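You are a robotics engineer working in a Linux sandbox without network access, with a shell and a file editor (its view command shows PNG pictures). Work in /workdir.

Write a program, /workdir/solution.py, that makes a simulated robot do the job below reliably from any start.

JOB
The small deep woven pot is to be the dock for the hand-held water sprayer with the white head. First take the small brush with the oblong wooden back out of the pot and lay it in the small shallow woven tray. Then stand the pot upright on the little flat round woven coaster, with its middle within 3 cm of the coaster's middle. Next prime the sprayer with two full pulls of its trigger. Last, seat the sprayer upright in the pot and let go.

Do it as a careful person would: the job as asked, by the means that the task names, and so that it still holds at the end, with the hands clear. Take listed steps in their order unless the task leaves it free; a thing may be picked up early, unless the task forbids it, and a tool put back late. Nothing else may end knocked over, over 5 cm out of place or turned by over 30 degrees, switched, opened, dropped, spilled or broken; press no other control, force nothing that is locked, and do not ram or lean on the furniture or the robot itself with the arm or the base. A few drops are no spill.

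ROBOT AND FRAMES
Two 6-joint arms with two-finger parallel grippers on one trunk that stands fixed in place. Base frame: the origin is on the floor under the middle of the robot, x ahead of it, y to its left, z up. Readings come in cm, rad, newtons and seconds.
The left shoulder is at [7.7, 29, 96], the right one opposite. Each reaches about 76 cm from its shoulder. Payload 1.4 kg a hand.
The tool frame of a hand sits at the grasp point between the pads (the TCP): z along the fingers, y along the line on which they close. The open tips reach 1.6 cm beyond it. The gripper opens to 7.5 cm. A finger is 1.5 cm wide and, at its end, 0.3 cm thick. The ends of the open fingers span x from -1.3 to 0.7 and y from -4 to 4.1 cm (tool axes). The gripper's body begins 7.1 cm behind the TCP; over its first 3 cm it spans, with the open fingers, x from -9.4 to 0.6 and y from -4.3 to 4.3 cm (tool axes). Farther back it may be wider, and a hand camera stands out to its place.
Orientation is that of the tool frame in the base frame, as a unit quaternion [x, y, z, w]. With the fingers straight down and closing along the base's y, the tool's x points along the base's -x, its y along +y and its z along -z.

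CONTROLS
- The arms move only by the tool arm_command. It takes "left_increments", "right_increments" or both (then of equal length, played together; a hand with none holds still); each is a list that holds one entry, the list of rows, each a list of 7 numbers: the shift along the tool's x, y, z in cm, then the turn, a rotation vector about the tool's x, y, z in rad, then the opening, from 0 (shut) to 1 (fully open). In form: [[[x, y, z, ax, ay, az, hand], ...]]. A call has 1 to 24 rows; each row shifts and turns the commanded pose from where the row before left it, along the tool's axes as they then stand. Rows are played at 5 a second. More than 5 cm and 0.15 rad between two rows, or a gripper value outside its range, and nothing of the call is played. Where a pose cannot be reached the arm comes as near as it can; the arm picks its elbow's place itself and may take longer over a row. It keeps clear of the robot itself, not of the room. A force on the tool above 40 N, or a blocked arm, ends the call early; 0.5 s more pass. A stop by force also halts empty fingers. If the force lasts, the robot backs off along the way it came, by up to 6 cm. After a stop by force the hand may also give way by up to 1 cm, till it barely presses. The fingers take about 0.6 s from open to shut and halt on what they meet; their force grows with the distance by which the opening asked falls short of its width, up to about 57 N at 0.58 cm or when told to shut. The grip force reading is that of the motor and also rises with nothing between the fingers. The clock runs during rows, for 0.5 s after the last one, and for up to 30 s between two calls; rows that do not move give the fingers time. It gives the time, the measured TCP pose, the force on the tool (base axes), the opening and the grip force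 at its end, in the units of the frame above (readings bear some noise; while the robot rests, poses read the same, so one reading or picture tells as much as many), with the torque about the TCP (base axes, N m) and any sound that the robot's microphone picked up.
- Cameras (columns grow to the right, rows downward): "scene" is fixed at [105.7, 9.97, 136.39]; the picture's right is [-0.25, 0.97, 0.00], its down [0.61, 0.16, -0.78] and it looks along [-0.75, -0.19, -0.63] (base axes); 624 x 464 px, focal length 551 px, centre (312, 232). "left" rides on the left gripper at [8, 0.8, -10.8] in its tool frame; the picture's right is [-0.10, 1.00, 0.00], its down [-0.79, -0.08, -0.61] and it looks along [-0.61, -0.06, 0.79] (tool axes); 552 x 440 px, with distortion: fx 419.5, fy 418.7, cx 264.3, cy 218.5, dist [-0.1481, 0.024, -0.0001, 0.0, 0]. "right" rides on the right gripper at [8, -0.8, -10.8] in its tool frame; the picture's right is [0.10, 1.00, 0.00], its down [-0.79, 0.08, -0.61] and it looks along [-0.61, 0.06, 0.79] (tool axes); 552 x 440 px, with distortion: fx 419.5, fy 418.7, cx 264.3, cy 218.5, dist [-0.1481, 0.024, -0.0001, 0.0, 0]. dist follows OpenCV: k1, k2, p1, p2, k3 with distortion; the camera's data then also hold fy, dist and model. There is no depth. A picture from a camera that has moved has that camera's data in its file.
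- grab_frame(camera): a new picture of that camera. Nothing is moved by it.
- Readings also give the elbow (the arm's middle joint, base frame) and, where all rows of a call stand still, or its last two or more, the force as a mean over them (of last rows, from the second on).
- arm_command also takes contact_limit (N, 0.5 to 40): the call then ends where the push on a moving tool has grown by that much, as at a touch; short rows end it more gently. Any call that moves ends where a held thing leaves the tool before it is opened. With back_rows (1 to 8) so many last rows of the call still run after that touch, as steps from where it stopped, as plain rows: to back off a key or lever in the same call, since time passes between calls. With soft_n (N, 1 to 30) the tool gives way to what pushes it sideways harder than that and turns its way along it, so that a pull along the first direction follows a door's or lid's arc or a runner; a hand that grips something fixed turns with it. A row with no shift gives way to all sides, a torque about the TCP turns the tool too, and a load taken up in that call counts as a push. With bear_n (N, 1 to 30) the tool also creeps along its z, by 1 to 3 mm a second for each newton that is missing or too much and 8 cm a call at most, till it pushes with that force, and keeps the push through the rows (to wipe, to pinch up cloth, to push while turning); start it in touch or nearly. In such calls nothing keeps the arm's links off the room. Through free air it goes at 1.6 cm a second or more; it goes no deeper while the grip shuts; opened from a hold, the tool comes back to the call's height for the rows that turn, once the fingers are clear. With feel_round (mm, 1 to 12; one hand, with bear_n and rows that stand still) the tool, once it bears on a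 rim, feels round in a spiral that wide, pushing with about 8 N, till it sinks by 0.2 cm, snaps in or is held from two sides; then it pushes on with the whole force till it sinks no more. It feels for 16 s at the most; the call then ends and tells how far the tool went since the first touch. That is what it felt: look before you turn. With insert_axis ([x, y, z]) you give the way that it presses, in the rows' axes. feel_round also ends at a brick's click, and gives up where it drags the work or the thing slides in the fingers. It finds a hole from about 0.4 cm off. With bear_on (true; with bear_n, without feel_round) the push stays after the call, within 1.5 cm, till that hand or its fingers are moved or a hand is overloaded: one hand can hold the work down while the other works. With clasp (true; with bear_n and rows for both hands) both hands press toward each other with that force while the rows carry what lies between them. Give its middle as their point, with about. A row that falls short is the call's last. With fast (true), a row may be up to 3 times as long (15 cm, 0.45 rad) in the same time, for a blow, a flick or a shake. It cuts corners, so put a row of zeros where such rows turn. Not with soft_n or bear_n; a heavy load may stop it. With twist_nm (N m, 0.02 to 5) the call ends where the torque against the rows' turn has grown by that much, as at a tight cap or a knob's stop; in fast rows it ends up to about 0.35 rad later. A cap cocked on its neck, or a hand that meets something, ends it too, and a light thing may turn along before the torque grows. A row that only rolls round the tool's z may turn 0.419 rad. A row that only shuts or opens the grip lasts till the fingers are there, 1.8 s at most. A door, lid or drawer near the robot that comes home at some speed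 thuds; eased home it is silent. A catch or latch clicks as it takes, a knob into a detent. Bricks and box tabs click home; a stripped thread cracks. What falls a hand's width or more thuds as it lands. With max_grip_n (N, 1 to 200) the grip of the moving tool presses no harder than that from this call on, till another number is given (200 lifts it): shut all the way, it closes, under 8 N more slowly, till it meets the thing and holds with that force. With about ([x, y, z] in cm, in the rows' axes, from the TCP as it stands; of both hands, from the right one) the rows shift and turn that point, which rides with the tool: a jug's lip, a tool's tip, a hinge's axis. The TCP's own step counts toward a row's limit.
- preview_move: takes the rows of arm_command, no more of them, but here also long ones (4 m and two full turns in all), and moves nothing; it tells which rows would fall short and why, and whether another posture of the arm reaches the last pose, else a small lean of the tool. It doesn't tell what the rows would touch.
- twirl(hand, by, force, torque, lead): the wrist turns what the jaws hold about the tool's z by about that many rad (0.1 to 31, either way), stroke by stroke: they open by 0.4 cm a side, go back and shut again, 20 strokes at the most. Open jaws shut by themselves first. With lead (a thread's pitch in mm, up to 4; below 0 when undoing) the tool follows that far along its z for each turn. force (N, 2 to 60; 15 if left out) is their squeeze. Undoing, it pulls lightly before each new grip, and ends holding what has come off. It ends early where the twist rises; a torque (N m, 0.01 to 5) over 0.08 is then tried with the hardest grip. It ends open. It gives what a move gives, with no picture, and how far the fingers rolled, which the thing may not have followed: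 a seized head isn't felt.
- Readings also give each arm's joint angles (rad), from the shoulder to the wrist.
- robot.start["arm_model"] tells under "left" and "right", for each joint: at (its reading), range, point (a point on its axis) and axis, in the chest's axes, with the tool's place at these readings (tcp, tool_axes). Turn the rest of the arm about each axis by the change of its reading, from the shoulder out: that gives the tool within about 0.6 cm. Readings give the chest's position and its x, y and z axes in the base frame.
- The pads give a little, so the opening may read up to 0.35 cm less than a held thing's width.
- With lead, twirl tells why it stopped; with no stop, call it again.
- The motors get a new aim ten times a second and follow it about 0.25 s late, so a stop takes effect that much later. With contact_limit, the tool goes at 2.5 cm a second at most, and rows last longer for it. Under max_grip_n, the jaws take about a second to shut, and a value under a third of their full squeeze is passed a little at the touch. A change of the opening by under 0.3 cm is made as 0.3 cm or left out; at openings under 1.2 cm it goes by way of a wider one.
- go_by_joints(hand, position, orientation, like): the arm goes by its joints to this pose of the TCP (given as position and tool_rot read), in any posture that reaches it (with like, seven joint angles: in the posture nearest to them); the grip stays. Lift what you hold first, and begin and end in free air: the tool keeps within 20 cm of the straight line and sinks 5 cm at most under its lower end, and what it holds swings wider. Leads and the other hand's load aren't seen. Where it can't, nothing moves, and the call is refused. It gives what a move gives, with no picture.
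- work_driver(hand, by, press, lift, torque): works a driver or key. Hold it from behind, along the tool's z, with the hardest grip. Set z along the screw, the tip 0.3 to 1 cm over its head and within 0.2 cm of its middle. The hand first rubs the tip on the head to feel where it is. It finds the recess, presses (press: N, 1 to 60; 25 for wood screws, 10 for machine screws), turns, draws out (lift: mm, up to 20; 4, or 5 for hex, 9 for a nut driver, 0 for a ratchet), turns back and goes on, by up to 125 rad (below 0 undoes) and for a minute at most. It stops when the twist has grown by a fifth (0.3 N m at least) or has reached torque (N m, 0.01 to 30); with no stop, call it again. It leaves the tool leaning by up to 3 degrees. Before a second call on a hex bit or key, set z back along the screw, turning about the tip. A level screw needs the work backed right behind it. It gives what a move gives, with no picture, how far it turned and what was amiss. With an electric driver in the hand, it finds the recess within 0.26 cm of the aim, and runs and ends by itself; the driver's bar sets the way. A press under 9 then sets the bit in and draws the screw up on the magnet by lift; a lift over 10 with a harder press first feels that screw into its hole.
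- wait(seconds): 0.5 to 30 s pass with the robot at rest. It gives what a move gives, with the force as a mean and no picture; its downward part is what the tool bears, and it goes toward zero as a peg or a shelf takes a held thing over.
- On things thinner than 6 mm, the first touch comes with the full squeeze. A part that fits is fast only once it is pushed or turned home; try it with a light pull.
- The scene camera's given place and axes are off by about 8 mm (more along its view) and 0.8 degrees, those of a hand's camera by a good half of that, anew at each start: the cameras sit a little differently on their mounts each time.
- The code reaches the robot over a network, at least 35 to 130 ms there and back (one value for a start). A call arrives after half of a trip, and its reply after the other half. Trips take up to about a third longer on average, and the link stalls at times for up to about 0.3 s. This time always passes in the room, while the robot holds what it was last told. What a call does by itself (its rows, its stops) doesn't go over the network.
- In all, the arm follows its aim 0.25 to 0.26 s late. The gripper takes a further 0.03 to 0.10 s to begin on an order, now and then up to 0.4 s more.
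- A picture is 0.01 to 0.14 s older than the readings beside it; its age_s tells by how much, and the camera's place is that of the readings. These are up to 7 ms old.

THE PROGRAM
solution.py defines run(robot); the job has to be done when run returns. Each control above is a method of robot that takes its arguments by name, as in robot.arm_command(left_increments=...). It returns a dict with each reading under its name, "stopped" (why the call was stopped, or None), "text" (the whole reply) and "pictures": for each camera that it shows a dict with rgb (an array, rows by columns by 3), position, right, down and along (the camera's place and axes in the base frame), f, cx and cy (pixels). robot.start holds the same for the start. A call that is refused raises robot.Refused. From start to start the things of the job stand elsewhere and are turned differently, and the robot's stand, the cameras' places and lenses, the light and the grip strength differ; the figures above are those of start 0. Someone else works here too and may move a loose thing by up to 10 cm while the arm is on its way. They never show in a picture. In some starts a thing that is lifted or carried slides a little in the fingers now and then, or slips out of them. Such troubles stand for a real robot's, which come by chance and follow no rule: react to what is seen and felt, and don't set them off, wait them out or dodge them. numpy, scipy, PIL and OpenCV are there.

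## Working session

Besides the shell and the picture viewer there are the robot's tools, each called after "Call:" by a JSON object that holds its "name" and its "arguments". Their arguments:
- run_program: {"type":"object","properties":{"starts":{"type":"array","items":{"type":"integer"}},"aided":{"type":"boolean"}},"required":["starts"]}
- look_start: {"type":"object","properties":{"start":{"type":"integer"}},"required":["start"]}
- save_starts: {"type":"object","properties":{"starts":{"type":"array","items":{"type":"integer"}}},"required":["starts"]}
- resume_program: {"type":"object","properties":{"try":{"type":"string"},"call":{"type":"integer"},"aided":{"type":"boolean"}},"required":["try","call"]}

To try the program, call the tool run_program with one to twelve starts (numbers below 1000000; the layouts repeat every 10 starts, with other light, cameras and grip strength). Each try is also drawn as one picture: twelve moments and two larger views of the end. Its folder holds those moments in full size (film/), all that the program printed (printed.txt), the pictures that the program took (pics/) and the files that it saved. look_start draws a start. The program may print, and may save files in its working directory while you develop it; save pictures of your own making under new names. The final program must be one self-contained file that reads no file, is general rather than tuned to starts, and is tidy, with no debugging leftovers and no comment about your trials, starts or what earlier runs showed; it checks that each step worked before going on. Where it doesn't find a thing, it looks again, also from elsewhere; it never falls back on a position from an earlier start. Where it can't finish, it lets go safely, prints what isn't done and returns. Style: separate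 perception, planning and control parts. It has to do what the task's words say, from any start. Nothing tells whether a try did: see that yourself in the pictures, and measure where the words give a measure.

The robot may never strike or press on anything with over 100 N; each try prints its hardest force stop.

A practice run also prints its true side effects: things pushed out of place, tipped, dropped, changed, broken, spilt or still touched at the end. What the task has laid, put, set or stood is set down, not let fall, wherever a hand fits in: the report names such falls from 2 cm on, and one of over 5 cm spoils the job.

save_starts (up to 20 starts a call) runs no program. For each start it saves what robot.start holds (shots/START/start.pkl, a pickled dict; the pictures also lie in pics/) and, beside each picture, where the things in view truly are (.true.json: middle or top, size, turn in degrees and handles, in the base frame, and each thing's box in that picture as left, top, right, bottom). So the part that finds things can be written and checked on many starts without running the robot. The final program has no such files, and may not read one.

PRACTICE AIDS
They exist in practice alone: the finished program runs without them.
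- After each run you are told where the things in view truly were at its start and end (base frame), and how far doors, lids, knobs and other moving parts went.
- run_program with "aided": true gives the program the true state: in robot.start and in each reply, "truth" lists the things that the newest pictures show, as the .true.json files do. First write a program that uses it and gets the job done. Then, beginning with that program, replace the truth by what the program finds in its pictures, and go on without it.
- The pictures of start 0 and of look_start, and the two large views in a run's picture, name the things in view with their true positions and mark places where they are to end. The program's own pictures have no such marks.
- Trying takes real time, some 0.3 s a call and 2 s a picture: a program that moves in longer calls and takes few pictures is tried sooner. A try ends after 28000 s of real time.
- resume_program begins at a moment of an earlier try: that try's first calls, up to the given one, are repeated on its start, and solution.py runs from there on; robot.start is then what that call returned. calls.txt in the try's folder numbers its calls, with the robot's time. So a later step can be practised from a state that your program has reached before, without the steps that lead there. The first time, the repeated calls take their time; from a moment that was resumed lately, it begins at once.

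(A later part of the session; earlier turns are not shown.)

Call:
{"name": "run_program", "arguments": {"starts": [204,205,208,209,210,211,212,213,216,217,226,227], "aided": true}}

```text
start 204: the program ran to its end; ended at 190 s after 132 calls; force stops 0; side effects: none; picture: runs/022_start204/film.png
truly, at the start (base frame, cm): small bristle brush middle [47.0, -10.2, 74.1], turned -90.0 degrees; small woven tray middle [39.5, -27.1, 73.1], turned 92.0 degrees; woven pot middle [47.0, -10.2, 75.0], turned -90.0 degrees; woven coaster middle [71.1, -15.9, 72.2], turned 167.0 degrees; trigger of the sprayer middle [60.0, 9.7, 89.1], turned to -0.0 degrees (shut 0.0, open 20.0); water sprayer middle [60.0, 5.8, 79.8], turned -90.0 degrees; woven pot top [47.0, -10.2, 72.3], turned -90.0 degrees; lid middle [46.0, -49.0, 83.9], turned -90.0 degrees; spray head of the water sprayer middle [60.0, 7.5, 83.1], turned -90.0 degrees; wood varnish tin middle [46.0, -49.0, 77.8], turned -90.0 degrees
truly, at the end (base frame, cm): small bristle brush middle [39.6, -27.2, 74.1], turned -140.0 degrees; small woven tray middle [39.5, -27.1, 73.1], turned 92.0 degrees; woven pot middle [70.8, -16.3, 75.3], turned -74.0 degrees; woven coaster middle [71.1, -15.9, 72.2], turned 167.0 degrees; trigger of the sprayer middle [74.0, -13.1, 89.9], turned to -0.0 degrees (shut 0.0, open 20.0); water sprayer middle [71.6, -16.2, 80.6], turned -128.0 degrees; lid middle [46.0, -49.0, 83.9], turned -90.0 degrees; wood varnish tin middle [46.0, -49.0, 77.8], turned -90.0 degrees; whole vine middle [45.1, 51.3, 72.4]; whole vine middle [46.2, 52.0, 72.4]; whole vine middle [46.2, 60.9, 72.4]
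truly, parts that move: trigger of the sprayer turns from 0 (shut) to 20 (open) degrees: -0 at the start, -0 to 20 on the way, -0 at the end
The job is done.

start 205: the program ran to its end; ended at 194 s after 136 calls; force stops 0; side effects: none; picture: runs/022_start205/film.png
truly, at the start (base frame, cm): small bristle brush middle [47.0, 16.5, 74.1], turned -90.0 degrees; small woven tray middle [43.3, -13.7, 73.1], turned -148.0 degrees; woven pot middle [47.0, 16.5, 75.0], turned -90.0 degrees; woven coaster middle [68.6, 13.4, 72.2], turned -164.0 degrees; trigger of the sprayer middle [60.0, 36.4, 89.1], turned to -0.0 degrees (shut 0.0, open 20.0); water sprayer middle [60.0, 32.5, 79.8], turned -90.0 degrees; woven pot top [47.0, 16.5, 72.3], turned -90.0 degrees; lid middle [46.0, -49.0, 83.9], turned -90.0 degrees; wood varnish tin middle [46.0, -49.0, 77.8], turned -90.0 degrees; spray head of the water sprayer middle [60.0, 34.2, 83.1], turned -90.0 degrees; paint brush middle [66.0, -21.5, 72.8], turned 85.0 degrees; whole vine middle [45.1, 51.3, 72.4]; whole vine middle [46.2, 52.0, 72.4]; peeled vine middle [30.6, 57.6, 72.1]; short piece of vine middle [34.2, 60.3, 72.1]
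truly, at the end (base frame, cm): small bristle brush middle [43.3, -14.1, 74.1], turned -70.0 degrees; small woven tray middle [43.3, -13.7, 73.1], turned -147.0 degrees; woven pot middle [68.9, 13.2, 75.3], turned -101.0 degrees; trigger of the sprayer middle [69.7, 16.9, 89.9], turned to -0.0 degrees (shut 0.0, open 20.0); water sprayer middle [68.9, 13.1, 80.6], turned -102.0 degrees; wood varnish tin middle [46.0, -49.0, 77.8], turned -90.0 degrees; whole vine middle [45.1, 51.3, 72.4]; peeled vine middle [30.6, 57.6, 72.1]; whole vine middle [46.2, 52.0, 72.4]; whole vine middle [46.1, 60.9, 72.4]; whole vine middle [36.3, 66.3, 72.4]; spray head of the water sprayer middle [69.2, 14.8, 83.9], turned -102.0 degrees
truly, parts that move: trigger of the sprayer turns from 0 (shut) to 20 (open) degrees: -0 at the start, -0 to 20 on the way, -0 at the end
The job is done.

start 208: the program ran to its end; ended at 204 s after 134 calls; force stops 0; side effects: none; picture: runs/022_start208/film.png
truly, at the start (base frame, cm): small bristle brush middle [47.0, 1.9, 74.1], turned -90.0 degrees; small woven tray middle [43.6, -22.7, 73.1], turned -8.0 degrees; woven pot middle [47.0, 1.9, 75.0], turned -90.0 degrees; woven coaster middle [66.3, 2.2, 72.2], turned -152.0 degrees; trigger of the sprayer middle [60.0, 21.8, 89.1], turned to -0.0 degrees (shut 0.0, open 20.0); water sprayer middle [60.0, 17.9, 79.8], turned -90.0 degrees; woven pot top [47.0, 1.9, 72.3], turned -90.0 degrees; spray head of the water sprayer middle [60.0, 19.6, 83.1], turned -90.0 degrees; whole vine middle [45.1, 46.3, 72.4]
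truly, at the end (base frame, cm): small bristle brush middle [43.4, -23.3, 74.1], turned -119.0 degrees; small woven tray middle [43.6, -22.7, 73.1], turned -8.0 degrees; woven pot middle [67.1, 2.3, 75.3], turned -117.0 degrees; woven coaster middle [66.3, 2.2, 72.2], turned -152.0 degrees; trigger of the sprayer middle [69.9, 6.7, 89.9], turned to -0.0 degrees (shut 0.0, open 20.0); water sprayer middle [68.6, 3.0, 80.6], turned -109.0 degrees; lid middle [46.0, -54.0, 83.9], turned -90.0 degrees; peeled vine middle [30.6, 52.5, 72.1]; whole vine middle [45.1, 46.3, 72.4]; wood varnish tin middle [46.0, -54.0, 77.8], turned -90.0 degrees; whole vine middle [46.2, 47.0, 72.4]; whole vine middle [46.2, 55.9, 72.4]; paint brush middle [66.0, -36.1, 72.8], turned 85.0 degrees
truly, parts that move: trigger of the sprayer turns from 0 (shut) to 20 (open) degrees: -0 at the start, -0 to 20 on the way, -0 at the end
The job is done.

start 209: the program ran to its end; ended at 235 s after 151 calls; force stops 0; side effects: none; picture: runs/022_start209/film.png
truly, at the start (base frame, cm): small bristle brush middle [47.0, -0.6, 74.1], turned -90.0 degrees; small woven tray middle [46.9, -31.9, 73.1], turned -36.0 degrees; woven pot middle [47.0, -0.6, 75.0], turned -90.0 degrees; woven coaster middle [64.7, -1.4, 72.2], turned 11.0 degrees; trigger of the sprayer middle [60.0, 19.3, 89.1], turned to -0.0 degrees (shut 0.0, open 20.0); water sprayer middle [60.0, 15.4, 79.8], turned -90.0 degrees; woven pot top [47.0, -0.6, 72.3], turned -90.0 degrees; spray head of the water sprayer middle [60.0, 17.1, 83.1], turned -90.0 degrees; whole vine middle [45.1, 41.3, 72.4]; whole vine middle [46.2, 42.0, 72.4]; peeled vine middle [30.6, 47.5, 72.1]
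truly, at the end (base frame, cm): small bristle brush middle [46.6, -32.4, 74.1], turned -139.0 degrees; small woven tray middle [46.9, -31.9, 73.1], turned -36.0 degrees; woven pot middle [65.0, -1.1, 75.3], turned -118.0 degrees; trigger of the sprayer middle [67.2, 2.8, 89.9], turned to -0.0 degrees (shut 0.0, open 20.0); water sprayer middle [65.9, -0.9, 80.6], turned -110.0 degrees; peeled vine middle [30.6, 47.5, 72.1]; whole vine middle [45.1, 41.3, 72.4]; whole vine middle [46.2, 42.0, 72.4]; lid middle [46.0, -59.0, 83.9], turned -90.0 degrees; whole vine middle [46.2, 50.9, 72.4]; whole vine middle [36.3, 56.3, 72.4]; wood varnish tin middle [46.0, -59.0, 77.8], turned -90.0 degrees; whole vine middle [40.0, 66.3, 72.7]; long whole vine middle [30.3, 67.5, 72.2]; paint brush middle [66.0, -38.6, 72.8], turned 85.0 degrees
truly, parts that move: trigger of the sprayer turns from 0 (shut) to 20 (open) degrees: -0 at the start, -0 to 20 on the way, -0 at the end
Trying to seat the sprayer in the pot: the right arm was stopped in row 7 (right hand): the held thing left the tool; the commanded pose is now the measured one
The job is done.

start 210: the program ran to its end; ended at 197 s after 130 calls; force stops 0; side effects: none; picture: runs/022_start210/film.png
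truly, at the start (base frame, cm): small bristle brush middle [39.2, -4.0, 74.1], turned -90.0 degrees; small woven tray middle [37.7, -23.3, 73.1], turned -164.0 degrees; woven pot middle [39.2, -4.0, 75.0], turned -90.0 degrees; woven coaster middle [63.7, -3.6, 72.2], turned 13.0 degrees; trigger of the sprayer middle [52.2, 15.9, 89.1], turned to -0.0 degrees (shut 0.0, open 20.0); water sprayer middle [52.2, 12.0, 79.8], turned -90.0 degrees; woven pot top [39.2, -4.0, 72.3], turned -90.0 degrees; spray head of the water sprayer middle [52.2, 13.7, 83.1], turned -90.0 degrees
truly, at the end (base frame, cm): small bristle brush middle [37.9, -23.1, 74.1], turned -130.0 degrees; small woven tray middle [37.7, -23.3, 73.1], turned -164.0 degrees; woven pot middle [64.1, -3.3, 75.3], turned -106.0 degrees; woven coaster middle [63.7, -3.6, 72.2], turned 13.0 degrees; trigger of the sprayer middle [66.9, 0.0, 89.9], turned to -0.0 degrees (shut 0.0, open 20.0); water sprayer middle [65.1, -3.5, 80.6], turned -117.0 degrees; lid middle [46.0, -54.0, 83.9], turned -90.0 degrees; peeled vine middle [30.6, 52.6, 72.1]; whole vine middle [45.1, 46.3, 72.4]; whole vine middle [46.2, 47.0, 72.4]; wood varnish tin middle [46.0, -54.0, 77.8], turned -90.0 degrees; whole vine middle [46.1, 55.9, 72.4]; whole vine middle [36.3, 61.3, 72.4]; paint brush middle [58.2, -42.0, 72.8], turned 85.0 degrees
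truly, parts that move: trigger of the sprayer turns from 0 (shut) to 20 (open) degrees: -0 at the start, -0 to 20 on the way, -0 at the end
The job is done.

start 211: the program ran to its end; ended at 188 s after 129 calls; force stops 0; side effects: none; picture: runs/022_start211/film.png
truly, at the start (base frame, cm): small bristle brush middle [38.1, 1.0, 74.1], turned -90.0 degrees; small woven tray middle [38.0, -25.3, 73.1], turned -1.0 degrees; woven pot middle [38.1, 1.0, 75.0], turned -90.0 degrees; woven coaster middle [61.7, 1.9, 72.2], turned -115.0 degrees; trigger of the sprayer middle [51.1, 20.9, 89.1], turned to -0.0 degrees (shut 0.0, open 20.0); water sprayer middle [51.1, 17.0, 79.8], turned -90.0 degrees; woven pot top [38.1, 1.0, 72.3], turned -90.0 degrees; spray head of the water sprayer middle [51.1, 18.7, 83.1], turned -90.0 degrees
truly, at the end (base frame, cm): small bristle brush middle [38.3, -25.4, 74.1], turned -139.0 degrees; small woven tray middle [38.0, -25.3, 73.1], turned -1.0 degrees; woven pot middle [62.1, 1.8, 75.3], turned -117.0 degrees; trigger of the sprayer middle [64.8, 4.7, 89.9], turned to -0.0 degrees (shut 0.0, open 20.0); water sprayer middle [62.9, 1.3, 80.6], turned -119.0 degrees; lid middle [46.0, -49.0, 83.9], turned -90.0 degrees; wood varnish tin middle [46.0, -49.0, 77.8], turned -90.0 degrees; whole vine middle [45.1, 51.3, 72.4]; whole vine middle [46.2, 52.0, 72.4]; peeled vine middle [30.6, 57.5, 72.1]; paint brush middle [57.1, -37.0, 72.8], turned 85.0 degrees; whole vine middle [46.2, 60.9, 72.4]; whole vine middle [36.3, 66.3, 72.4]
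truly, parts that move: trigger of the sprayer turns from 0 (shut) to 20 (open) degrees: -0 at the start, -0 to 20 on the way, -0 at the end
The job is done.

start 212: the program ran to its end; ended at 191 s after 130 calls; force stops 0; side effects: none; picture: runs/022_start212/film.png
truly, at the start (base frame, cm): small bristle brush middle [47.0, -11.8, 74.1], turned -90.0 degrees; small woven tray middle [45.0, -32.4, 73.1], turned 90.0 degrees; woven pot middle [47.0, -11.8, 75.0], turned -90.0 degrees; woven coaster middle [67.9, -13.2, 72.2], turned -130.0 degrees; trigger of the sprayer middle [60.0, 8.1, 89.1], turned to -0.0 degrees (shut 0.0, open 20.0); water sprayer middle [60.0, 4.2, 79.8], turned -90.0 degrees; woven pot top [47.0, -11.8, 72.3], turned -90.0 degrees; spray head of the water sprayer middle [60.0, 5.9, 83.1], turned -90.0 degrees; lid middle [46.0, -49.0, 83.9], turned -90.0 degrees; wood varnish tin middle [46.0, -49.0, 77.8], turned -90.0 degrees
truly, at the end (base frame, cm): small bristle brush middle [45.2, -32.3, 74.1], turned -140.0 degrees; small woven tray middle [45.0, -32.4, 73.1], turned 90.0 degrees; woven pot middle [67.3, -14.2, 75.3], turned -95.0 degrees; woven coaster middle [67.9, -13.2, 72.2], turned -130.0 degrees; trigger of the sprayer middle [69.6, -10.3, 89.9], turned to -0.0 degrees (shut 0.0, open 20.0); water sprayer middle [68.2, -14.0, 80.6], turned -109.0 degrees; lid middle [46.0, -49.0, 83.9], turned -90.0 degrees; wood varnish tin middle [46.0, -49.0, 77.8], turned -90.0 degrees; whole vine middle [45.1, 51.3, 72.4]; peeled vine middle [30.6, 57.5, 72.1]; whole vine middle [46.2, 52.0, 72.4]; whole vine middle [46.2, 60.9, 72.4]; whole vine middle [36.3, 66.3, 72.4]; spray head of the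 water sprayer middle [68.8, -12.4, 83.9], turned -109.0 degrees; paint brush middle [66.0, -49.8, 72.8], turned 85.0 degrees
truly, parts that move: trigger of the sprayer turns from 0 (shut) to 20 (open) degrees: -0 at the start, -0 to 20 on the way, -0 at the end
The job is done.

start 213: the program ran to its end; ended at 203 s after 139 calls; force stops 0; side effects: none; picture: runs/022_start213/film.png
truly, at the start (base frame, cm): small bristle brush middle [48.0, -9.0, 74.1], turned -90.0 degrees; small woven tray middle [50.3, -29.3, 73.1], turned -66.0 degrees; woven pot middle [48.0, -9.0, 75.0], turned -90.0 degrees; woven coaster middle [69.9, -5.9, 72.2], turned -134.0 degrees; trigger of the sprayer middle [61.0, 10.9, 89.1], turned to -0.0 degrees (shut 0.0, open 20.0); water sprayer middle [61.0, 7.0, 79.8], turned -90.0 degrees; woven pot top [48.0, -9.0, 72.3], turned -90.0 degrees; spray head of the water sprayer middle [61.0, 8.7, 83.1], turned -90.0 degrees
truly, at the end (base frame, cm): small bristle brush middle [50.3, -29.3, 74.1], turned -139.0 degrees; small woven tray middle [50.3, -29.3, 73.1], turned -66.0 degrees; woven pot middle [69.9, -5.4, 75.3], turned -107.0 degrees; woven coaster middle [69.9, -5.9, 72.2], turned -134.0 degrees; trigger of the sprayer middle [74.0, -3.3, 89.9], turned to -0.0 degrees (shut 0.0, open 20.0); water sprayer middle [71.3, -6.1, 80.6], turned -135.0 degrees; whole vine middle [50.1, 41.3, 72.4]; whole vine middle [51.2, 42.0, 72.4]; lid middle [51.0, -59.0, 83.9], turned -90.0 degrees; whole vine middle [41.3, 56.3, 72.4]; whole vine middle [51.2, 50.9, 72.4]; wood varnish tin middle [51.0, -59.0, 77.8], turned -90.0 degrees; long whole vine middle [35.3, 67.5, 72.2]; whole vine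 middle [45.0, 66.3, 72.7]; paint brush middle [67.0, -47.0, 72.8], turned 85.0 degrees
truly, parts that move: trigger of the sprayer turns from 0 (shut) to 20 (open) degrees: -0 at the start, -0 to 20 on the way, -0 at the end
The job is done.

start 216: the program ran to its end; ended at 209 s after 135 calls; force stops 0; side effects: none; picture: runs/022_start216/film.png
truly, at the start (base frame, cm): small bristle brush middle [54.6, -9.0, 74.1], turned -90.0 degrees; small woven tray middle [59.3, -30.2, 73.1], turned -170.0 degrees; woven pot middle [54.6, -9.0, 75.0], turned -90.0 degrees; woven coaster middle [74.1, -5.2, 72.2], turned -151.0 degrees; trigger of the sprayer middle [67.6, 10.9, 89.1], turned to -0.0 degrees (shut 0.0, open 20.0); water sprayer middle [67.6, 7.0, 79.8], turned -90.0 degrees; woven pot top [54.6, -9.0, 72.3], turned -90.0 degrees; spray head of the water sprayer middle [67.6, 8.7, 83.1], turned -90.0 degrees
truly, at the end (base frame, cm): small bristle brush middle [59.8, -30.3, 74.1], turned -150.0 degrees; small woven tray middle [59.3, -30.2, 73.1], turned -170.0 degrees; woven pot middle [74.1, -5.9, 75.3], turned -72.0 degrees; woven coaster middle [74.1, -5.2, 72.2], turned -150.0 degrees; trigger of the sprayer middle [77.1, -2.3, 89.9], turned to -0.0 degrees (shut 0.0, open 20.0); water sprayer middle [75.3, -5.8, 80.6], turned -117.0 degrees; peeled vine middle [30.6, 47.5, 72.1]; whole vine middle [45.1, 41.3, 72.4]; whole vine middle [46.2, 42.0, 72.4]; lid middle [46.0, -59.0, 83.9], turned -90.0 degrees; whole vine middle [46.2, 50.9, 72.4]; wood varnish tin middle [46.0, -59.0, 77.8], turned -90.0 degrees; long whole vine middle [30.3, 67.5, 72.2]
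truly, parts that move: trigger of the sprayer turns from 0 (shut) to 20 (open) degrees: -0 at the start, -0 to 20 on the way, -0 at the end
The job is done.

start 217: the program ran to its end; ended at 214 s after 141 calls; force stops 0; side effects: none; picture: runs/022_start217/film.png
truly, at the start (base frame, cm): small bristle brush middle [52.0, -3.9, 74.1], turned -90.0 degrees; small woven tray middle [44.3, -23.5, 73.1], turned 112.0 degrees; woven pot middle [52.0, -3.9, 75.0], turned -90.0 degrees; woven coaster middle [72.4, 0.2, 72.2], turned -28.0 degrees; trigger of the sprayer middle [65.0, 16.0, 89.1], turned to -0.0 degrees (shut 0.0, open 20.0); water sprayer middle [65.0, 12.1, 79.8], turned -90.0 degrees; woven pot top [52.0, -3.9, 72.3], turned -90.0 degrees; spray head of the water sprayer middle [65.0, 13.8, 83.1], turned -90.0 degrees
truly, at the end (base frame, cm): small bristle brush middle [44.6, -23.4, 74.1], turned -130.0 degrees; small woven tray middle [44.3, -23.5, 73.1], turned 112.0 degrees; woven pot middle [72.4, 0.9, 75.3], turned -58.0 degrees; woven coaster middle [72.4, 0.2, 72.2], turned -27.0 degrees; trigger of the sprayer middle [74.5, 5.2, 89.9], turned to -0.0 degrees (shut 0.0, open 20.0); water sprayer middle [73.2, 1.5, 80.6], turned -108.0 degrees; woven pot top [72.4, 0.9, 72.7], turned -58.0 degrees; peeled vine middle [35.6, 47.5, 72.1]; whole vine middle [50.1, 41.3, 72.4]; whole vine middle [51.2, 42.0, 72.4]; whole vine middle [41.3, 56.3, 72.4]; lid middle [51.0, -59.0, 83.9], turned -90.0 degrees; whole vine middle [51.2, 50.9, 72.4]; wood varnish tin middle [51.0, -59.0, 77.8], turned -90.0 degrees; long whole vine middle [35.3, 67.5, 72.2]; whole vine middle [45.0, 66.3, 72.7]
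truly, parts that move: trigger of the sprayer turns from 0 (shut) to 20 (open) degrees: -0 at the start, -0 to 20 on the way, -0 at the end
The job is done.

start 226: the program ran to its end; ended at 217 s after 134 calls; force stops 0; side effects: none; picture: runs/022_start226/film.png
truly, at the start (base frame, cm): small bristle brush middle [54.6, -9.0, 74.1], turned -90.0 degrees; small woven tray middle [59.3, -30.2, 73.1], turned -170.0 degrees; woven pot middle [54.6, -9.0, 75.0], turned -90.0 degrees; woven coaster middle [74.1, -5.2, 72.2], turned -151.0 degrees; trigger of the sprayer middle [67.6, 10.9, 89.1], turned to -0.0 degrees (shut 0.0, open 20.0); water sprayer middle [67.6, 7.0, 79.8], turned -90.0 degrees; woven pot top [54.6, -9.0, 72.3], turned -90.0 degrees; spray head of the water sprayer middle [67.6, 8.7, 83.1], turned -90.0 degrees
truly, at the end (base frame, cm): small bristle brush middle [59.7, -30.2, 74.1], turned -151.0 degrees; small woven tray middle [59.3, -30.2, 73.1], turned -170.0 degrees; woven pot middle [74.2, -5.6, 75.3], turned -70.0 degrees; trigger of the sprayer middle [76.8, -1.9, 89.9], turned to -0.0 degrees (shut 0.0, open 20.0); water sprayer middle [75.5, -5.6, 80.6], turned -109.0 degrees; peeled vine middle [30.6, 47.5, 72.1]; whole vine middle [45.1, 41.3, 72.4]; whole vine middle [46.2, 42.0, 72.4]; lid middle [46.0, -59.0, 83.9], turned -90.0 degrees; whole vine middle [46.2, 50.9, 72.4]; wood varnish tin middle [46.0, -59.0, 77.8], turned -90.0 degrees; long whole vine middle [30.3, 67.5, 72.2]
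truly, parts that move: trigger of the sprayer turns from 0 (shut) to 20 (open) degrees: -0 at the start, -0 to 20 on the way, -0 at the end
The job is done.

start 227: the program ran to its end; ended at 208 s after 132 calls; force stops 0; side effects: none; picture: runs/022_start227/film.png
truly, at the start (base frame, cm): small bristle brush middle [52.0, -3.9, 74.1], turned -90.0 degrees; small woven tray middle [44.3, -23.5, 73.1], turned 112.0 degrees; woven pot middle [52.0, -3.9, 75.0], turned -90.0 degrees; woven coaster middle [72.4, 0.2, 72.2], turned -28.0 degrees; trigger of the sprayer middle [65.0, 16.0, 89.1], turned to -0.0 degrees (shut 0.0, open 20.0); water sprayer middle [65.0, 12.1, 79.8], turned -90.0 degrees; woven pot top [52.0, -3.9, 72.3], turned -90.0 degrees; spray head of the water sprayer middle [65.0, 13.8, 83.1], turned -90.0 degrees
truly, at the end (base frame, cm): small bristle brush middle [45.2, -23.0, 74.1], turned -129.0 degrees; small woven tray middle [44.3, -23.5, 73.1], turned 112.0 degrees; woven pot middle [72.0, 0.8, 75.3], turned -87.0 degrees; trigger of the sprayer middle [74.4, 4.7, 89.9], turned to -0.0 degrees (shut 0.0, open 20.0); water sprayer middle [73.1, 1.0, 80.6], turned -109.0 degrees; whole vine middle [50.1, 41.3, 72.4]; whole vine middle [51.2, 42.0, 72.4]; lid middle [51.0, -59.0, 83.9], turned -90.0 degrees; whole vine middle [41.3, 56.3, 72.4]; whole vine middle [51.2, 50.9, 72.4]; wood varnish tin middle [51.0, -59.0, 77.8], turned -90.0 degrees; long whole vine middle [35.3, 67.5, 72.2]; whole vine middle [45.0, 66.3, 72.7]
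truly, parts that move: trigger of the sprayer turns from 0 (shut) to 20 (open) degrees: -0 at the start, -0 to 20 on the way, -0 at the end
The job is done.
```

```bash
cd /workdir/dev; cat build.sh; wc -l src/*.py; cat src/a_base.py
```

```text
#!/bin/bash
cd /workdir/dev; cat src/*.py > /workdir/solution.py
[ "$1" = final ] || sed "s/@MODE@/$1/" devtail.py >> /workdir/solution.py
python -c "import ast;ast.parse(open('/workdir/solution.py').read())" && wc -l /workdir/solution.py
  180 src/a_base.py
  218 src/b_picture.py
  351 src/d_world.py
   76 src/e_kin.py
  261 src/f_plan.py
  424 src/g_control.py
 1510 total
"""Dock a water sprayer in a woven pot.

The brush goes from the pot into the tray, the pot onto the coaster; the sprayer is primed
with two pulls of its trigger and then seated in the pot.

Parts: geometry and shapes, perception (Picture, World), planning (Kinematics, Planner),
control (Hands) and the job itself (Job). Lengths are in cm, angles in rad.
"""
import contextlib
import itertools
from collections import namedtuple

import cv2
import numpy as np
from numpy.linalg import inv
from scipy.spatial import ConvexHull
from scipy.spatial.transform import Rotation

HANDS = ("left", "right")
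UP = np.array([0.0, 0.0, 1.0])
TABLE_Z = 72.0
DEG = np.pi / 180


class Setback(Exception):
    """A step did not work out as planned."""


# ======================================================================================
# Geometry and shapes
# ======================================================================================

def pose(position=(0, 0, 0), rotation=np.eye(3)):
    """4 x 4 transforms; the arguments may hold many."""
    position, rotation = np.asarray(position, float), np.asarray(rotation, float)
    result = np.zeros(np.broadcast_shapes(position.shape[:-1], rotation.shape[:-2]) + (4, 4))
    result[..., :3, :3], result[..., :3, 3], result[..., 3, 3] = rotation, position, 1
    return result


def turn(axis, angle):
    """Rotation matrices about the axis "x", "y" or "z"."""
    i, j = {"x": (1, 2), "y": (2, 0), "z": (0, 1)}[axis]
    result = np.broadcast_to(np.eye(3), np.shape(angle) + (3, 3)).copy()
    result[..., i, i] = result[..., j, j] = np.cos(angle)
    result[..., j, i], result[..., i, j] = np.sin(angle), -np.sin(angle)
    return result


def rotation_of(vector):
    return Rotation.from_rotvec(vector).as_matrix()


def vector_of(rotation):
    return Rotation.from_matrix(rotation).as_rotvec()


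def nudge(six):
    """The transform of a shift (first three) and a rotation vector (last three)."""
    return pose(six[..., :3], rotation_of(six[..., 3:]))


def six_of(transform):
    return np.concatenate([transform[..., :3, 3], vector_of(transform[..., :3, :3])], -1)


def apply(transform, points):
    return points @ np.swapaxes(transform[..., :3, :3], -1, -2) + transform[..., None, :3, 3]


def shifted(transform, shift):
    return pose(shift) @ transform


def yaw_of(transform):
    return np.arctan2(transform[1, 0], transform[0, 0])


def lean_of(transform):
    return np.arccos(transform[..., 2, 2].clip(-1, 1))


def wrapped(angle, period=2 * np.pi):
    return (angle + period / 2) % period - period / 2


def gap(a, b):
    """Level distance between the origins of two transforms."""
    return np.linalg.norm((a - b)[..., :2, 3], axis=-1)


def way_length(a, b, per_rad):
    """How far apart two poses are; a turn counts so many cm to the rad."""
    step = six_of(inv(a) @ b)
    return np.maximum(np.linalg.norm(step[..., :3], axis=-1), per_rad * np.linalg.norm(step[..., 3:], axis=-1))


def other_hand(hand):
    return HANDS[hand == "left"]


def lathe(*profile, sides=32):
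    """Points of a round solid, from (radius, height) pairs."""
    a = np.linspace(0, 2 * np.pi, sides, endpoint=False)
    return np.array([(r * c, r * s, z) for r, z in profile for c, s in zip(np.cos(a), np.sin(a))])


def box(xs, ys, zs):
    return np.array(list(itertools.product(xs, ys, zs)), float)


def slab(profile, half_width):
    """Points of a flat solid, from its outline in x and z."""
    return np.array([(x, y, z) for x, z in profile for y in (-half_width, half_width)])


# A thing is a list of convex parts; its origin lies in the middle of its foot, and its x runs
# along the brush's back or the sprayer's nozzle. The cue tells how a part shows in a picture.
Part = namedtuple("Part", "cue points")
POT_RADIUS, POT_HEIGHT = 6.1, 5.9
SHAPES = {
    "tray": [Part("weave", lathe((6.8, 0.0), (7.8, 0.8), (8.25, 2.1)))],
    "pot": [Part("weave", lathe((4.9, 0.0), (5.7, 1.0), (6.05, 2.6), (POT_RADIUS, 5.8)))],
    "coaster": [Part("weave", lathe((4.6, 0.2)))],
    "brush": [Part("wood", np.vstack([box((-4.0, 4.0), (-1.8, 1.8), (2.7, 3.1)),
                                      box((-4.7, 4.7), (-1.0, 1.0), (2.7, 3.1)),
                                      box((-4.2, 4.2), (-1.4, 1.4), (3.4,))])),
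              Part(None, box((-4.3, 4.3), (-1.5, 1.5), (0.0, 2.1)))],
    "sprayer": [Part("blue", lathe((1.8, 14.3), (1.8, 16.0), sides=20)),
                Part("blue", slab([(3.15, 19.3), (3.95, 19.3), (4.65, 16.6), (3.87, 16.6)], 0.65)),
                Part("blue", slab([(3.87, 16.6), (4.65, 16.6), (4.45, 14.55), (3.85, 14.55)], 0.65)),
                Part("blue", lathe((0.75, 5.1), (0.65, 6.2), sides=12)[:, [2, 1, 0]] + 20.3 * UP),
                Part(None, box((-2.8, 5.1), (-1.1, 1.1), (19.25, 21.4))),
                Part(None, lathe((1.1, 16.0), (1.1, 19.3), sides=12)),
                Part(None, lathe((3.2, 0.0), (3.2, 11.2), (1.55, 14.3), sides=16))],
}


def rolled_brush(angle):
    """The brush's parts after it has rolled over, when all of its back's edge shows."""
    back, bristles = SHAPES["brush"]
    back = back._replace(points=np.vstack([back.points, back.points[:16] - 0.75 * UP]))
    roll = pose(1.7 * UP, turn("x", angle)) @ pose(-1.7 * UP)
    return [part._replace(points=apply(roll, part.points)) for part in (back, bristles)]


# The looks that a thing may have when it has fallen: its parts, and how far it may lean on a wall.
FALLS = {"brush": list(itertools.product((SHAPES["brush"], rolled_brush(75 * DEG), rolled_brush(np.pi)),
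                                         DEG * np.array([0, 18, 32, 46, 60])))}
POINTS = {name: np.vstack([part.points for part in parts]) for name, parts in SHAPES.items()}
ROUND = ("tray", "pot", "coaster")
RESTS_ON = {"brush": ("pot", "tray"), "pot": ("coaster",), "sprayer": ("pot",)}
WEIGHT = {"brush": 0.3, "pot": 0.6, "sprayer": 2.9}     # N
FLOOR = 0.38        # height of the coaster's top and of the pot's and the tray's floor
FULL_OPENING = 7.5
THINNEST = 0.12     # opening under which shut fingers are empty


# The things as bodies to keep clear of: upright tubes (x, inner and outer radius, bottom, top).
BODIES = {"tray": [(0, 7.0, 8.3, 0, 2.2)], "pot": [(0, 5.55, 6.15, 0, POT_HEIGHT)], "coaster": [(0, -9, 4.6, 0, FLOOR)],
          "brush": [(x, -9, 1.9, 0, 3.4) for x in (-3, 0, 3)],
          "sprayer": [(0, -9, 3.2, 0, 13), (0, -9, 1.8, 13, 19.2), (4, -9, 0.8, 14.5, 19.2),
                      *[(x, -9, 1.3, 19.2, 21.4) for x in (-1.7, 0.5, 2.8, 5)]]}


def clearance(points, name, place, solid=False):
    """Distance of points from a thing; as a solid, a pot is taken to be full to its rim."""
    x, inner, outer, bottom, top = np.array(BODIES[name]).T
    local = apply(inv(place), points)
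    radius = np.hypot(local[..., :1] - x, local[..., 1:2])
    aside = radius - outer if solid else np.maximum(radius - outer, inner - radius)
    above = np.maximum(local[..., 2:] - top, bottom - local[..., 2:])
    return (np.hypot(aside.clip(0), above.clip(0)) + np.maximum(aside, above).clip(None, 0)).min(-1)


def finger(side, opening, whole=False):
    """One finger in the tool frame: its slim end, or all of it."""
    cuts = [(1.6, -0.6, 0.6, 0.2), (-0.6, -2.2, 0.62, 0.55)] + whole * [(-7.1, -7.5, 0.7, 2.7)]
    return np.vstack([box((top, bottom), (side * opening / 2, side * (opening / 2 + thick)), (z,))
                      for z, top, bottom, thick in cuts])
```

```bash
cd /workdir/dev; cat src/g_control.py
```

```text
# ======================================================================================
# Control
# ======================================================================================

class Hands:
    """Moves the arms. Goals are true poses; the hands' errors are taken off here.

    The joints are soft, so every call starts from the measured posture, and the command has to be
    ahead of that: by the play that friction leaves each joint, and by the sag under a load.
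    """

    ROW_TURN = 0.12
    PLAY = DEG * np.array([0.2, 0.62, 0.45, 0.42, 0.32, 0.3])       # the shoulder's at a reach of 50 cm
    STIFFNESS = np.array([8000, 8000, 8000, 1000, 1000, 1000])      # N cm per rad

    def __init__(self, robot, world):
        self.robot, self.world = robot, world
        self.asked = dict.fromkeys(HANDS, 1.0)
        self.sag, self.play = dict.fromkeys(HANDS, np.zeros(6)), dict.fromkeys(HANDS, np.zeros(6))
        self.widths = {}        # for a hand with a load: the openings that tell of a good hold
        self.heard = ""

    def command(self, hand):
        """The pose that the hand is told to hold."""
        return self.world.arms[hand].tool(self.world.posture[hand] + self.sag[hand] + self.play[hand])

    def send(self, hand, commands, play, **options):
        """Plays one row for each of these commanded poses; tells whether the arm went all the way."""
        world = self.world
        rows = [[*six_of(inv(last) @ command).tolist(), self.asked[hand]]
                for last, command in itertools.pairwise([self.command(hand), *commands])]
        reply = self.robot.arm_command(**{hand + "_increments": [rows]}, **options)
        world.take_readings(reply)
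        self.heard, short = str(reply.get("heard", "")), "out of reach" in reply["text"]
        self.play[hand] = np.zeros(6) if reply["stopped"] else play
        if hand not in world.held or reply["stopped"]:
            self.sag[hand] = np.zeros(6)
        elif not short:
            self.sag[hand] = world.arms[hand].posture(commands[-1])[0] - world.posture[hand] - play
        if hand in self.widths and not (self.holds(hand) and reply[hand + "_finger_force"] > 10):
            del self.widths[hand]
            raise Setback(f"the {world.held[hand]} has slipped")
        if reply["stopped"] and not (hand in self.widths and "blocked" in reply["stopped"]):
            raise Setback(f"the {hand} arm was {reply['stopped']}")
        return not (short or reply["stopped"])

    def holds(self, hand):
        return self.widths[hand][0] < self.world.opening[hand] < self.widths[hand][1]

    def divided(self, start, ends, step):
        """Poses along straight lines through the ends, at most a row apart."""
        poses = []
        for end in ends:
            count = int(way_length(start, end, step / self.ROW_TURN) / step) + 1
            spin = vector_of(start[:3, :3].T @ end[:3, :3])
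            poses += [pose((start + share * (end - start))[:3, 3], start[:3, :3] @ rotation_of(share * spin))
                      for share in np.arange(1, count + 1) / count]
            start = end
        return poses

    def advance(self, hand, reads, step, weight=0.0):
        """One call through these poses as they are to be read, taking up the play and a new weight."""
        arm, last, play, commands = self.world.arms[hand], self.world.posture[hand], self.play[hand], []
        levers = (arm.tool(last + 1e-4 * np.eye(6)) - arm.tool(last))[:, 2, 3] / 1e-4
        sag = self.sag[hand] + weight * levers / self.STIFFNESS
        for read in reads:
            posture = arm.posture(read)[0]
            most = self.PLAY * (1, gap(read, pose(arm.base)) / 50, 1, 1, 1, 1)
            play, last = np.clip(play + 4 * (posture - last), -most, most), posture
            commands.append(arm.tool(posture + sag + play))
        return self.send(hand, self.divided(self.command(hand), commands, step)[:24], play)

    def follow(self, hand, tools, step, per_call=18):
        """Goes through these poses by at most this many cm a row; tells whether the arm went all the way."""
        way = self.divided(self.world.read[hand], self.world.as_read(hand, np.array(tools)), step)
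        return all(self.advance(hand, way[i:i + per_call], 1.1 * step) for i in range(0, len(way), per_call))

    def miss(self, hand, tool, height_counts=1.0):
        now = self.world.tool(hand)
        return way_length(now, shifted(tool, (1 - height_counts) * (now - tool)[2, 3] * UP), 12)

    def settle(self, hand, tool, within, step=1.5, tries=3, height_counts=0.6):
        """Goes to a pose, and makes up for what the soft joints leave undone."""
        for _ in range(tries):
            if self.miss(hand, tool, height_counts) > within:
                self.follow(hand, [tool], step)

    def set_opening(self, hand, opening, rows=2, force=200):
        """Opens or shuts the fingers, anew if they are stopped, and gives the opening that they come to."""
        self.asked[hand] = float(opening / FULL_OPENING)
        try:
            self.send(hand, rows * [self.command(hand)], self.play[hand], max_grip_n=force)
        except Setback:
            self.send(hand, rows * [self.command(hand)], self.play[hand], max_grip_n=force)
        return self.world.opening[hand]

    def take_weight(self, hand, weight):
        """Lifts a load clear of the ground, so that the hand stays level while the weight comes on it."""
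        start = self.world.read[hand]
        self.advance(hand, [shifted(start, height * UP) for height in (0.7, 1.6, 2.5)], 1.3, weight)

    def touch_down(self, hand, depth):
        """Lowers the load until it stands, and lets the ground take its weight over."""
        lowest = self.world.tool(hand)[2, 3] - depth
        for _ in range(int(depth / 0.4) + 1):
            before = self.world.tool(hand)
            self.follow(hand, [shifted(before, -0.7 * UP)], 0.4)
            if not lowest < self.world.tool(hand)[2, 3] < before[2, 3] - 0.2:
                break
        self.send(hand, self.divided(self.command(hand), [self.world.read[hand]], 0.8)[:24], np.zeros(6))


class Skills:
    """Looking, taking and putting down, each with its own checks."""

    SWEEP = ((55, 0), (42, -22), (42, 22), (68, -22), (68, 22))

    def __init__(self, robot):
        self.robot, self.world = robot, World(robot.start)
        self.eyes, self.planner = Eyes(robot, self.world), Planner(self.world)
        self.hands = Hands(robot, self.world)
        self.exits = {}         # for a hand that is among the things: its way out
        self.grip = None        # with which that hand works
        self.origin = None      # where its load was taken from
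        self.loose = set()      # things that were taken and have not been put down as planned
        self.missing = []       # things that the last search did not find

    # ---- looking ----

    def go(self, hand, tool):
        for _ in range(3):
            if self.hands.follow(hand, self.planner.transit(hand, tool), 4.0):
                return
            self.hands.follow(hand, [shifted(self.world.tool(hand), 3 * UP)], 1.5)
        raise Setback(f"the {hand} arm falls short")

    def watch(self, hand, point):
        tool = self.planner.rest(hand, point)
        if self.hands.miss(hand, tool) > 3:
            self.go(hand, tool)

    def look_down_on(self, name):
        """Brings a camera over the spot where a thing has fallen."""
        spot = self.world.place(name)[:3, 3]
        hand, tool = self.planner.overhead(spot)
        self.watch(other_hand(hand), spot)
        self.go(hand, tool)

    def find(self, *names):
        """Makes sure that these things have just been seen, if need be from other places."""
        world, idle = self.world, [hand for hand in HANDS if hand not in self.exits]
        for name in set(names) & set(FALLS) & world.lost & set(world.standing()):
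            with self.tolerance(f"Looking down on the {name}"):
                self.look_down_on(name)
        seen = self.eyes.look("scene", *(HANDS if world.lost & set(names) else ()))
        self.missing = [name for name in names if not seen[name]]
        near = [world.place(name)[:3, 3] for name in self.missing if name in world.anchor]
        for count, spot in enumerate(near + [np.array([x, y, TABLE_Z]) for x, y in self.SWEEP]):
            if not self.missing:
                return
            for name in self.missing * (count == len(near)):
                world.lose(name)
            for hand in idle:
                self.watch(hand, spot)
            seen = self.eyes.look("scene", *HANDS)
            self.missing = [name for name in self.missing if not seen[name]]
        if self.missing:
            raise Setback("can't find the " + " or the ".join(self.missing))

    # ---- taking ----

    def reach(self, hand, name, grip, within):
        """Brings the open fingers round a thing; the hand's own camera has to see it on the way."""
        world, hands, planned = self.world, self.hands, self.world.place(name)

        def aim(distance):
            return world.place(name) @ shifted(grip.tool, distance * grip.way)

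        self.watch(other_hand(hand), planned[:3, 3])
        self.go(hand, aim(STAND_OFF))
        hands.set_opening(hand, grip.opening)
        self.exits[hand], self.grip = [aim(STAND_OFF)], grip
        views = 0
        for distance in (STAND_OFF, 5.5, 3.2):
            hands.settle(hand, aim(distance), 0.5, tries=2)
            seen = distance < STAND_OFF and hand in self.eyes.look(hand)[name]
            seen = seen or hand in self.eyes.look("scene", hand)[name]
            views += seen
            if way_length(planned, world.place(name), 12) > 4:
                raise Setback(f"the {name} is not where it was")
            if not seen and (views < 2 if distance < 5 else distance < STAND_OFF and not views):
                world.lose(name)
                raise Setback(f"the {hand} camera does not show the {name}")
        hands.settle(hand, aim(3.2), within)
        hands.settle(hand, aim(0), within, step=0.8)
        self.exits[hand] = [aim(STAND_OFF / 2), aim(STAND_OFF)]
        if hands.miss(hand, aim(0), 0.6) > within + 0.7:
            raise Setback(f"the fingers do not get round the {name}")

    def leave(self, hand):
        """Opens the fingers and draws them back from among the things."""
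        if hand in self.exits:
            if self.hands.asked[hand] < self.grip.opening / FULL_OPENING:
                self.hands.set_opening(hand, self.grip.opening, rows=4)
            self.hands.follow(hand, self.exits.pop(hand), 1.0, per_call=3)

    def pick(self, hand, name, grip):
        world = self.world
        self.planner.tried.append((hand, world.place(name) @ grip.tool))
        self.reach(hand, name, grip, 0.4)
        hold = grip.held.copy()
        hold[2, 3] = (inv(world.place(name)) @ world.tool(hand))[2, 3]
        self.grip, self.origin = grip._replace(held=hold), world.place(name)
        if not grip.widths[0] < self.hands.set_opening(hand, 0, force=grip.force) < grip.widths[1]:
            world.lose(name)
            raise Setback(f"the fingers missed the {name}")
        self.planner.tried.pop()
        world.take(hand, name, hold)
        self.hands.widths[hand] = grip.widths
        self.loose.add(name)
        lifted = shifted(world.tool(hand), self.planner.lift(name) * UP)
        self.hands.take_weight(hand, WEIGHT[name])
        self.hands.settle(hand, lifted, 1.5, step=1.8, tries=1)

    # ---- putting down ----

    def put(self, hand, goals_now):
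        """Carries the load over the best of its goals, looks where that is now, and sets it down."""
        world, hands, name = self.world, self.hands, self.world.held[hand]
        for _ in range(4):
            goals = goals_now()
            cost, goal = self.planner.best_goal(hand, name, self.grip, goals)
            if np.isinf(cost):
                raise Setback(f"the {name} can't be put down there")
            way = self.planner.carry(hand, goal)
            hands.follow(hand, way, 1.8, per_call=5)
            self.eyes.look("scene", hand, other_hand(hand))
            shift = (goals_now()[0][0] - goals[0][0])[:3, 3]
            if np.linalg.norm(shift) < 1.5 and gap(way[-1], world.tool(hand)) < 2.5:
                break
        else:
            raise Setback(f"the {name} does not get to its place")
        tool = shifted(goal, shift) @ inv(world.place(name)) @ world.tool(hand)
        hands.settle(hand, shifted(tool, (way[-1] - tool)[2, 3] * UP), 0.4, height_counts=0.2)
        if gap(tool, world.tool(hand)) > 1.5:
            raise Setback(f"the {name} does not get over its place")
        hands.follow(hand, [shifted(tool, 1.2 * UP)], 1.0)
        hands.follow(hand, [shifted(tool, 0.5 * UP)], 0.8)
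        hands.touch_down(hand, 2.5)
        self.loose.discard(name)
        self.release(hand)

    def release(self, hand):
        """Lets the load go. Fingers that hold it farther up first sink a little, so that it can't hang on them."""
        world, name, tool = self.world, self.world.held[hand], self.world.tool(hand)
        way = world.place(name)[:3, :3] @ self.grip.way
        world.release(hand)
        excess = (tool - world.place(name) @ self.grip.tool)[2, 3]
        if self.hands.widths.pop(hand, None) and 1 < excess < 6:
            tool = shifted(tool, -excess / 3 * UP)
        self.exits[hand] = [tool, shifted(tool, 3 * way[2] * UP), shifted(tool, STAND_OFF * way)]
        self.leave(hand)

    def still_holds(self, hand):
        """Tells whether the load is in the fingers; after a slip they may have caught it farther up."""
        world, hands = self.world, self.hands
        if hand in world.held and hand not in hands.widths and world.opening[hand] > THINNEST:
            width = hands.set_opening(hand, 0, rows=4, force=self.grip.force)
            if width > THINNEST:
                hands.widths[hand] = (width / 2, width + 1)
                world.slide(hand)
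                self.grip = self.grip._replace(held=inv(world.place(world.held[hand])) @ world.tool(hand))
        return hand in hands.widths

    def set_aside(self, hand):
        """Frees a hand after a setback: what it still holds is put down, where it came from if possible."""
        world, name = self.world, self.world.held[hand]
        back = self.origin[None], np.zeros(1)
        for goals in (back, self.planner.parking(name)):
            if self.still_holds(hand) and gap(world.place(name), self.origin) > 2:
                with self.tolerance(f"Putting the {name} aside"):
                    self.eyes.look("scene", *HANDS)
                    self.put(hand, lambda: goals)
        if self.still_holds(hand):
            with self.tolerance(f"Setting the {name} down"):
                self.hands.touch_down(hand, world.place(name)[2, 3] - TABLE_Z + 3)
        if hand in world.held:
            world.lose(name)
            self.release(hand)

    @contextlib.contextmanager
    def tolerance(self, doing):
        try:
            yield
        except (Setback, self.robot.Refused) as trouble:
            print(f"{doing}: {trouble}")

    def let_go(self):
        """Empties the hands and draws them back; each gets a second try."""
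        for hand in 2 * HANDS:
            with self.tolerance("Letting go"):
                if hand in self.world.held:
                    self.set_aside(hand)
                self.leave(hand)

    def withdraw(self):
        for hand in HANDS:
            with self.tolerance("Withdrawing"):
                self.watch(hand, self.planner.MIDDLE)


# ======================================================================================
# The job
# ======================================================================================

# Whether a step is done, its words, the things that have to be seen for it, and how it is done.
Step = namedtuple("Step", "done text things action")


class Job(Skills):
    """Does whichever step is the first that the pictures do not show as done."""

    ROUNDS = 18
    ON_TARGET = {"brush": 3.8, "pot": 2.0, "sprayer": 2.5}      # cm from the base's middle
    POT_LIMIT = 2.7                                             # the same, once the next step has begun

    def __init__(self, robot):
        super().__init__(robot)
        self.pulls = 0
        self.parked = []

    def run(self):
        for cameras in (["scene"], HANDS):
            self.eyes.study([Picture(camera, self.robot.start["pictures"][camera]) for camera in cameras])
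        for _ in range(self.ROUNDS):
            step = self.steps_left()[0]
            with self.tolerance(f"Trying to {step.text}"):
                if not step.action:
                    self.withdraw()
                self.find(*step.things)
                if step.text != self.steps_left()[0].text:
                    continue
                if not step.action:
                    print("The job is done.")
                    return
                step.action()
            self.let_go()
        self.withdraw()
        print("Not done: " + "; ".join(step.text for step in self.steps_left()))

    def rests(self, name, base):
        world = self.world
        limit = self.POT_LIMIT if name == "pot" and self.pulls else self.ON_TARGET[name]
        return (not world.lost & {name, base} and name not in self.loose and lean_of(world.place(name)) < 10 * DEG
                and gap(world.place(name), world.place(base)) < limit)

    def coaster_covered(self):
        """Whether the pot is seen to hide the coaster, or may do so because that is nowhere else."""
        world = self.world
        return "coaster" in self.missing or (not world.lost & {"pot", "coaster"} and world.base_of("pot") == "coaster")

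    def steps_left(self):
        def placing(text, name, base):
            things = [name] if base == "coaster" and self.coaster_covered() else [name, base]
            return Step(self.rests(name, base), text, things, lambda: self.bring(name, base))

        steps = [placing("lay the brush in the tray", "brush", "tray"),
                 placing("stand the pot on the coaster", "pot", "coaster"),
                 Step(self.pulls >= 2, "prime the sprayer", ["sprayer"], self.prime),
                 placing("seat the sprayer in the pot", "sprayer", "pot"),
                 Step(False, "check the result", ["tray", "brush", "pot", "sprayer"], None)]
        return [step for step in steps if not step.done]

    def move(self, name, goals_now):
        """Takes a thing to one of its goals; tells whether a hand can do that."""
        choice = self.planner.transfer(name, goals_now())
        if choice:
            self.pick(choice.hand, name, choice.grip)
            self.put(choice.hand, goals_now)
            self.eyes.look(choice.hand)
            self.find(name)
        return bool(choice)

    def park(self, name):
        """Stands a thing free on the table, to get it out of the way or to take it in another way."""
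        goals = self.planner.parking(name)
        if self.parked.count(name) >= 3 or not self.move(name, lambda: goals):
            self.world.lose(name)
            raise Setback(f"no hand can take the {name} to its place")
        self.parked.append(name)

    def bring(self, name, base):
        world = self.world
        if name == "pot" and "sprayer" in world.anchor and world.base_of("sprayer") == "pot":
            self.park("sprayer")
        elif base in world.lost or not self.move(name, lambda: self.planner.goals(name, base)):
            self.park(name)

    def prime(self):
        world = self.world
        choices = self.planner.choices("sprayer", GRIPS["trigger"])
        if not choices:
            return self.park("sprayer")
        _, hand, grip = choices[0]
        self.planner.tried.append((hand, world.place("sprayer") @ grip.tool))
        self.reach(hand, "sprayer", grip, 0.25)
        while self.pulls < 2:
            width = self.hands.set_opening(hand, 0, rows=8, force=grip.force)
            pulled = "click" in self.hands.heard and grip.widths[0] < width < grip.widths[1]
            self.pulls += pulled
            self.hands.set_opening(hand, FULL_OPENING, rows=8)
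            # A pull walks the sprayer toward its nozzle; the fingers follow, to leave it standing free.
            world.expect("sprayer", world.place("sprayer") @ pose((0.45, 0, 0)))
            self.hands.follow(hand, [world.place("sprayer") @ grip.tool], 0.8)
            self.exits[hand] = [world.place("sprayer") @ shifted(grip.tool, STAND_OFF * grip.way)]
            if not pulled:
                raise Setback("the trigger was not pulled all the way")
        self.planner.tried.pop()


def run(robot):
    Job(robot).run()
```

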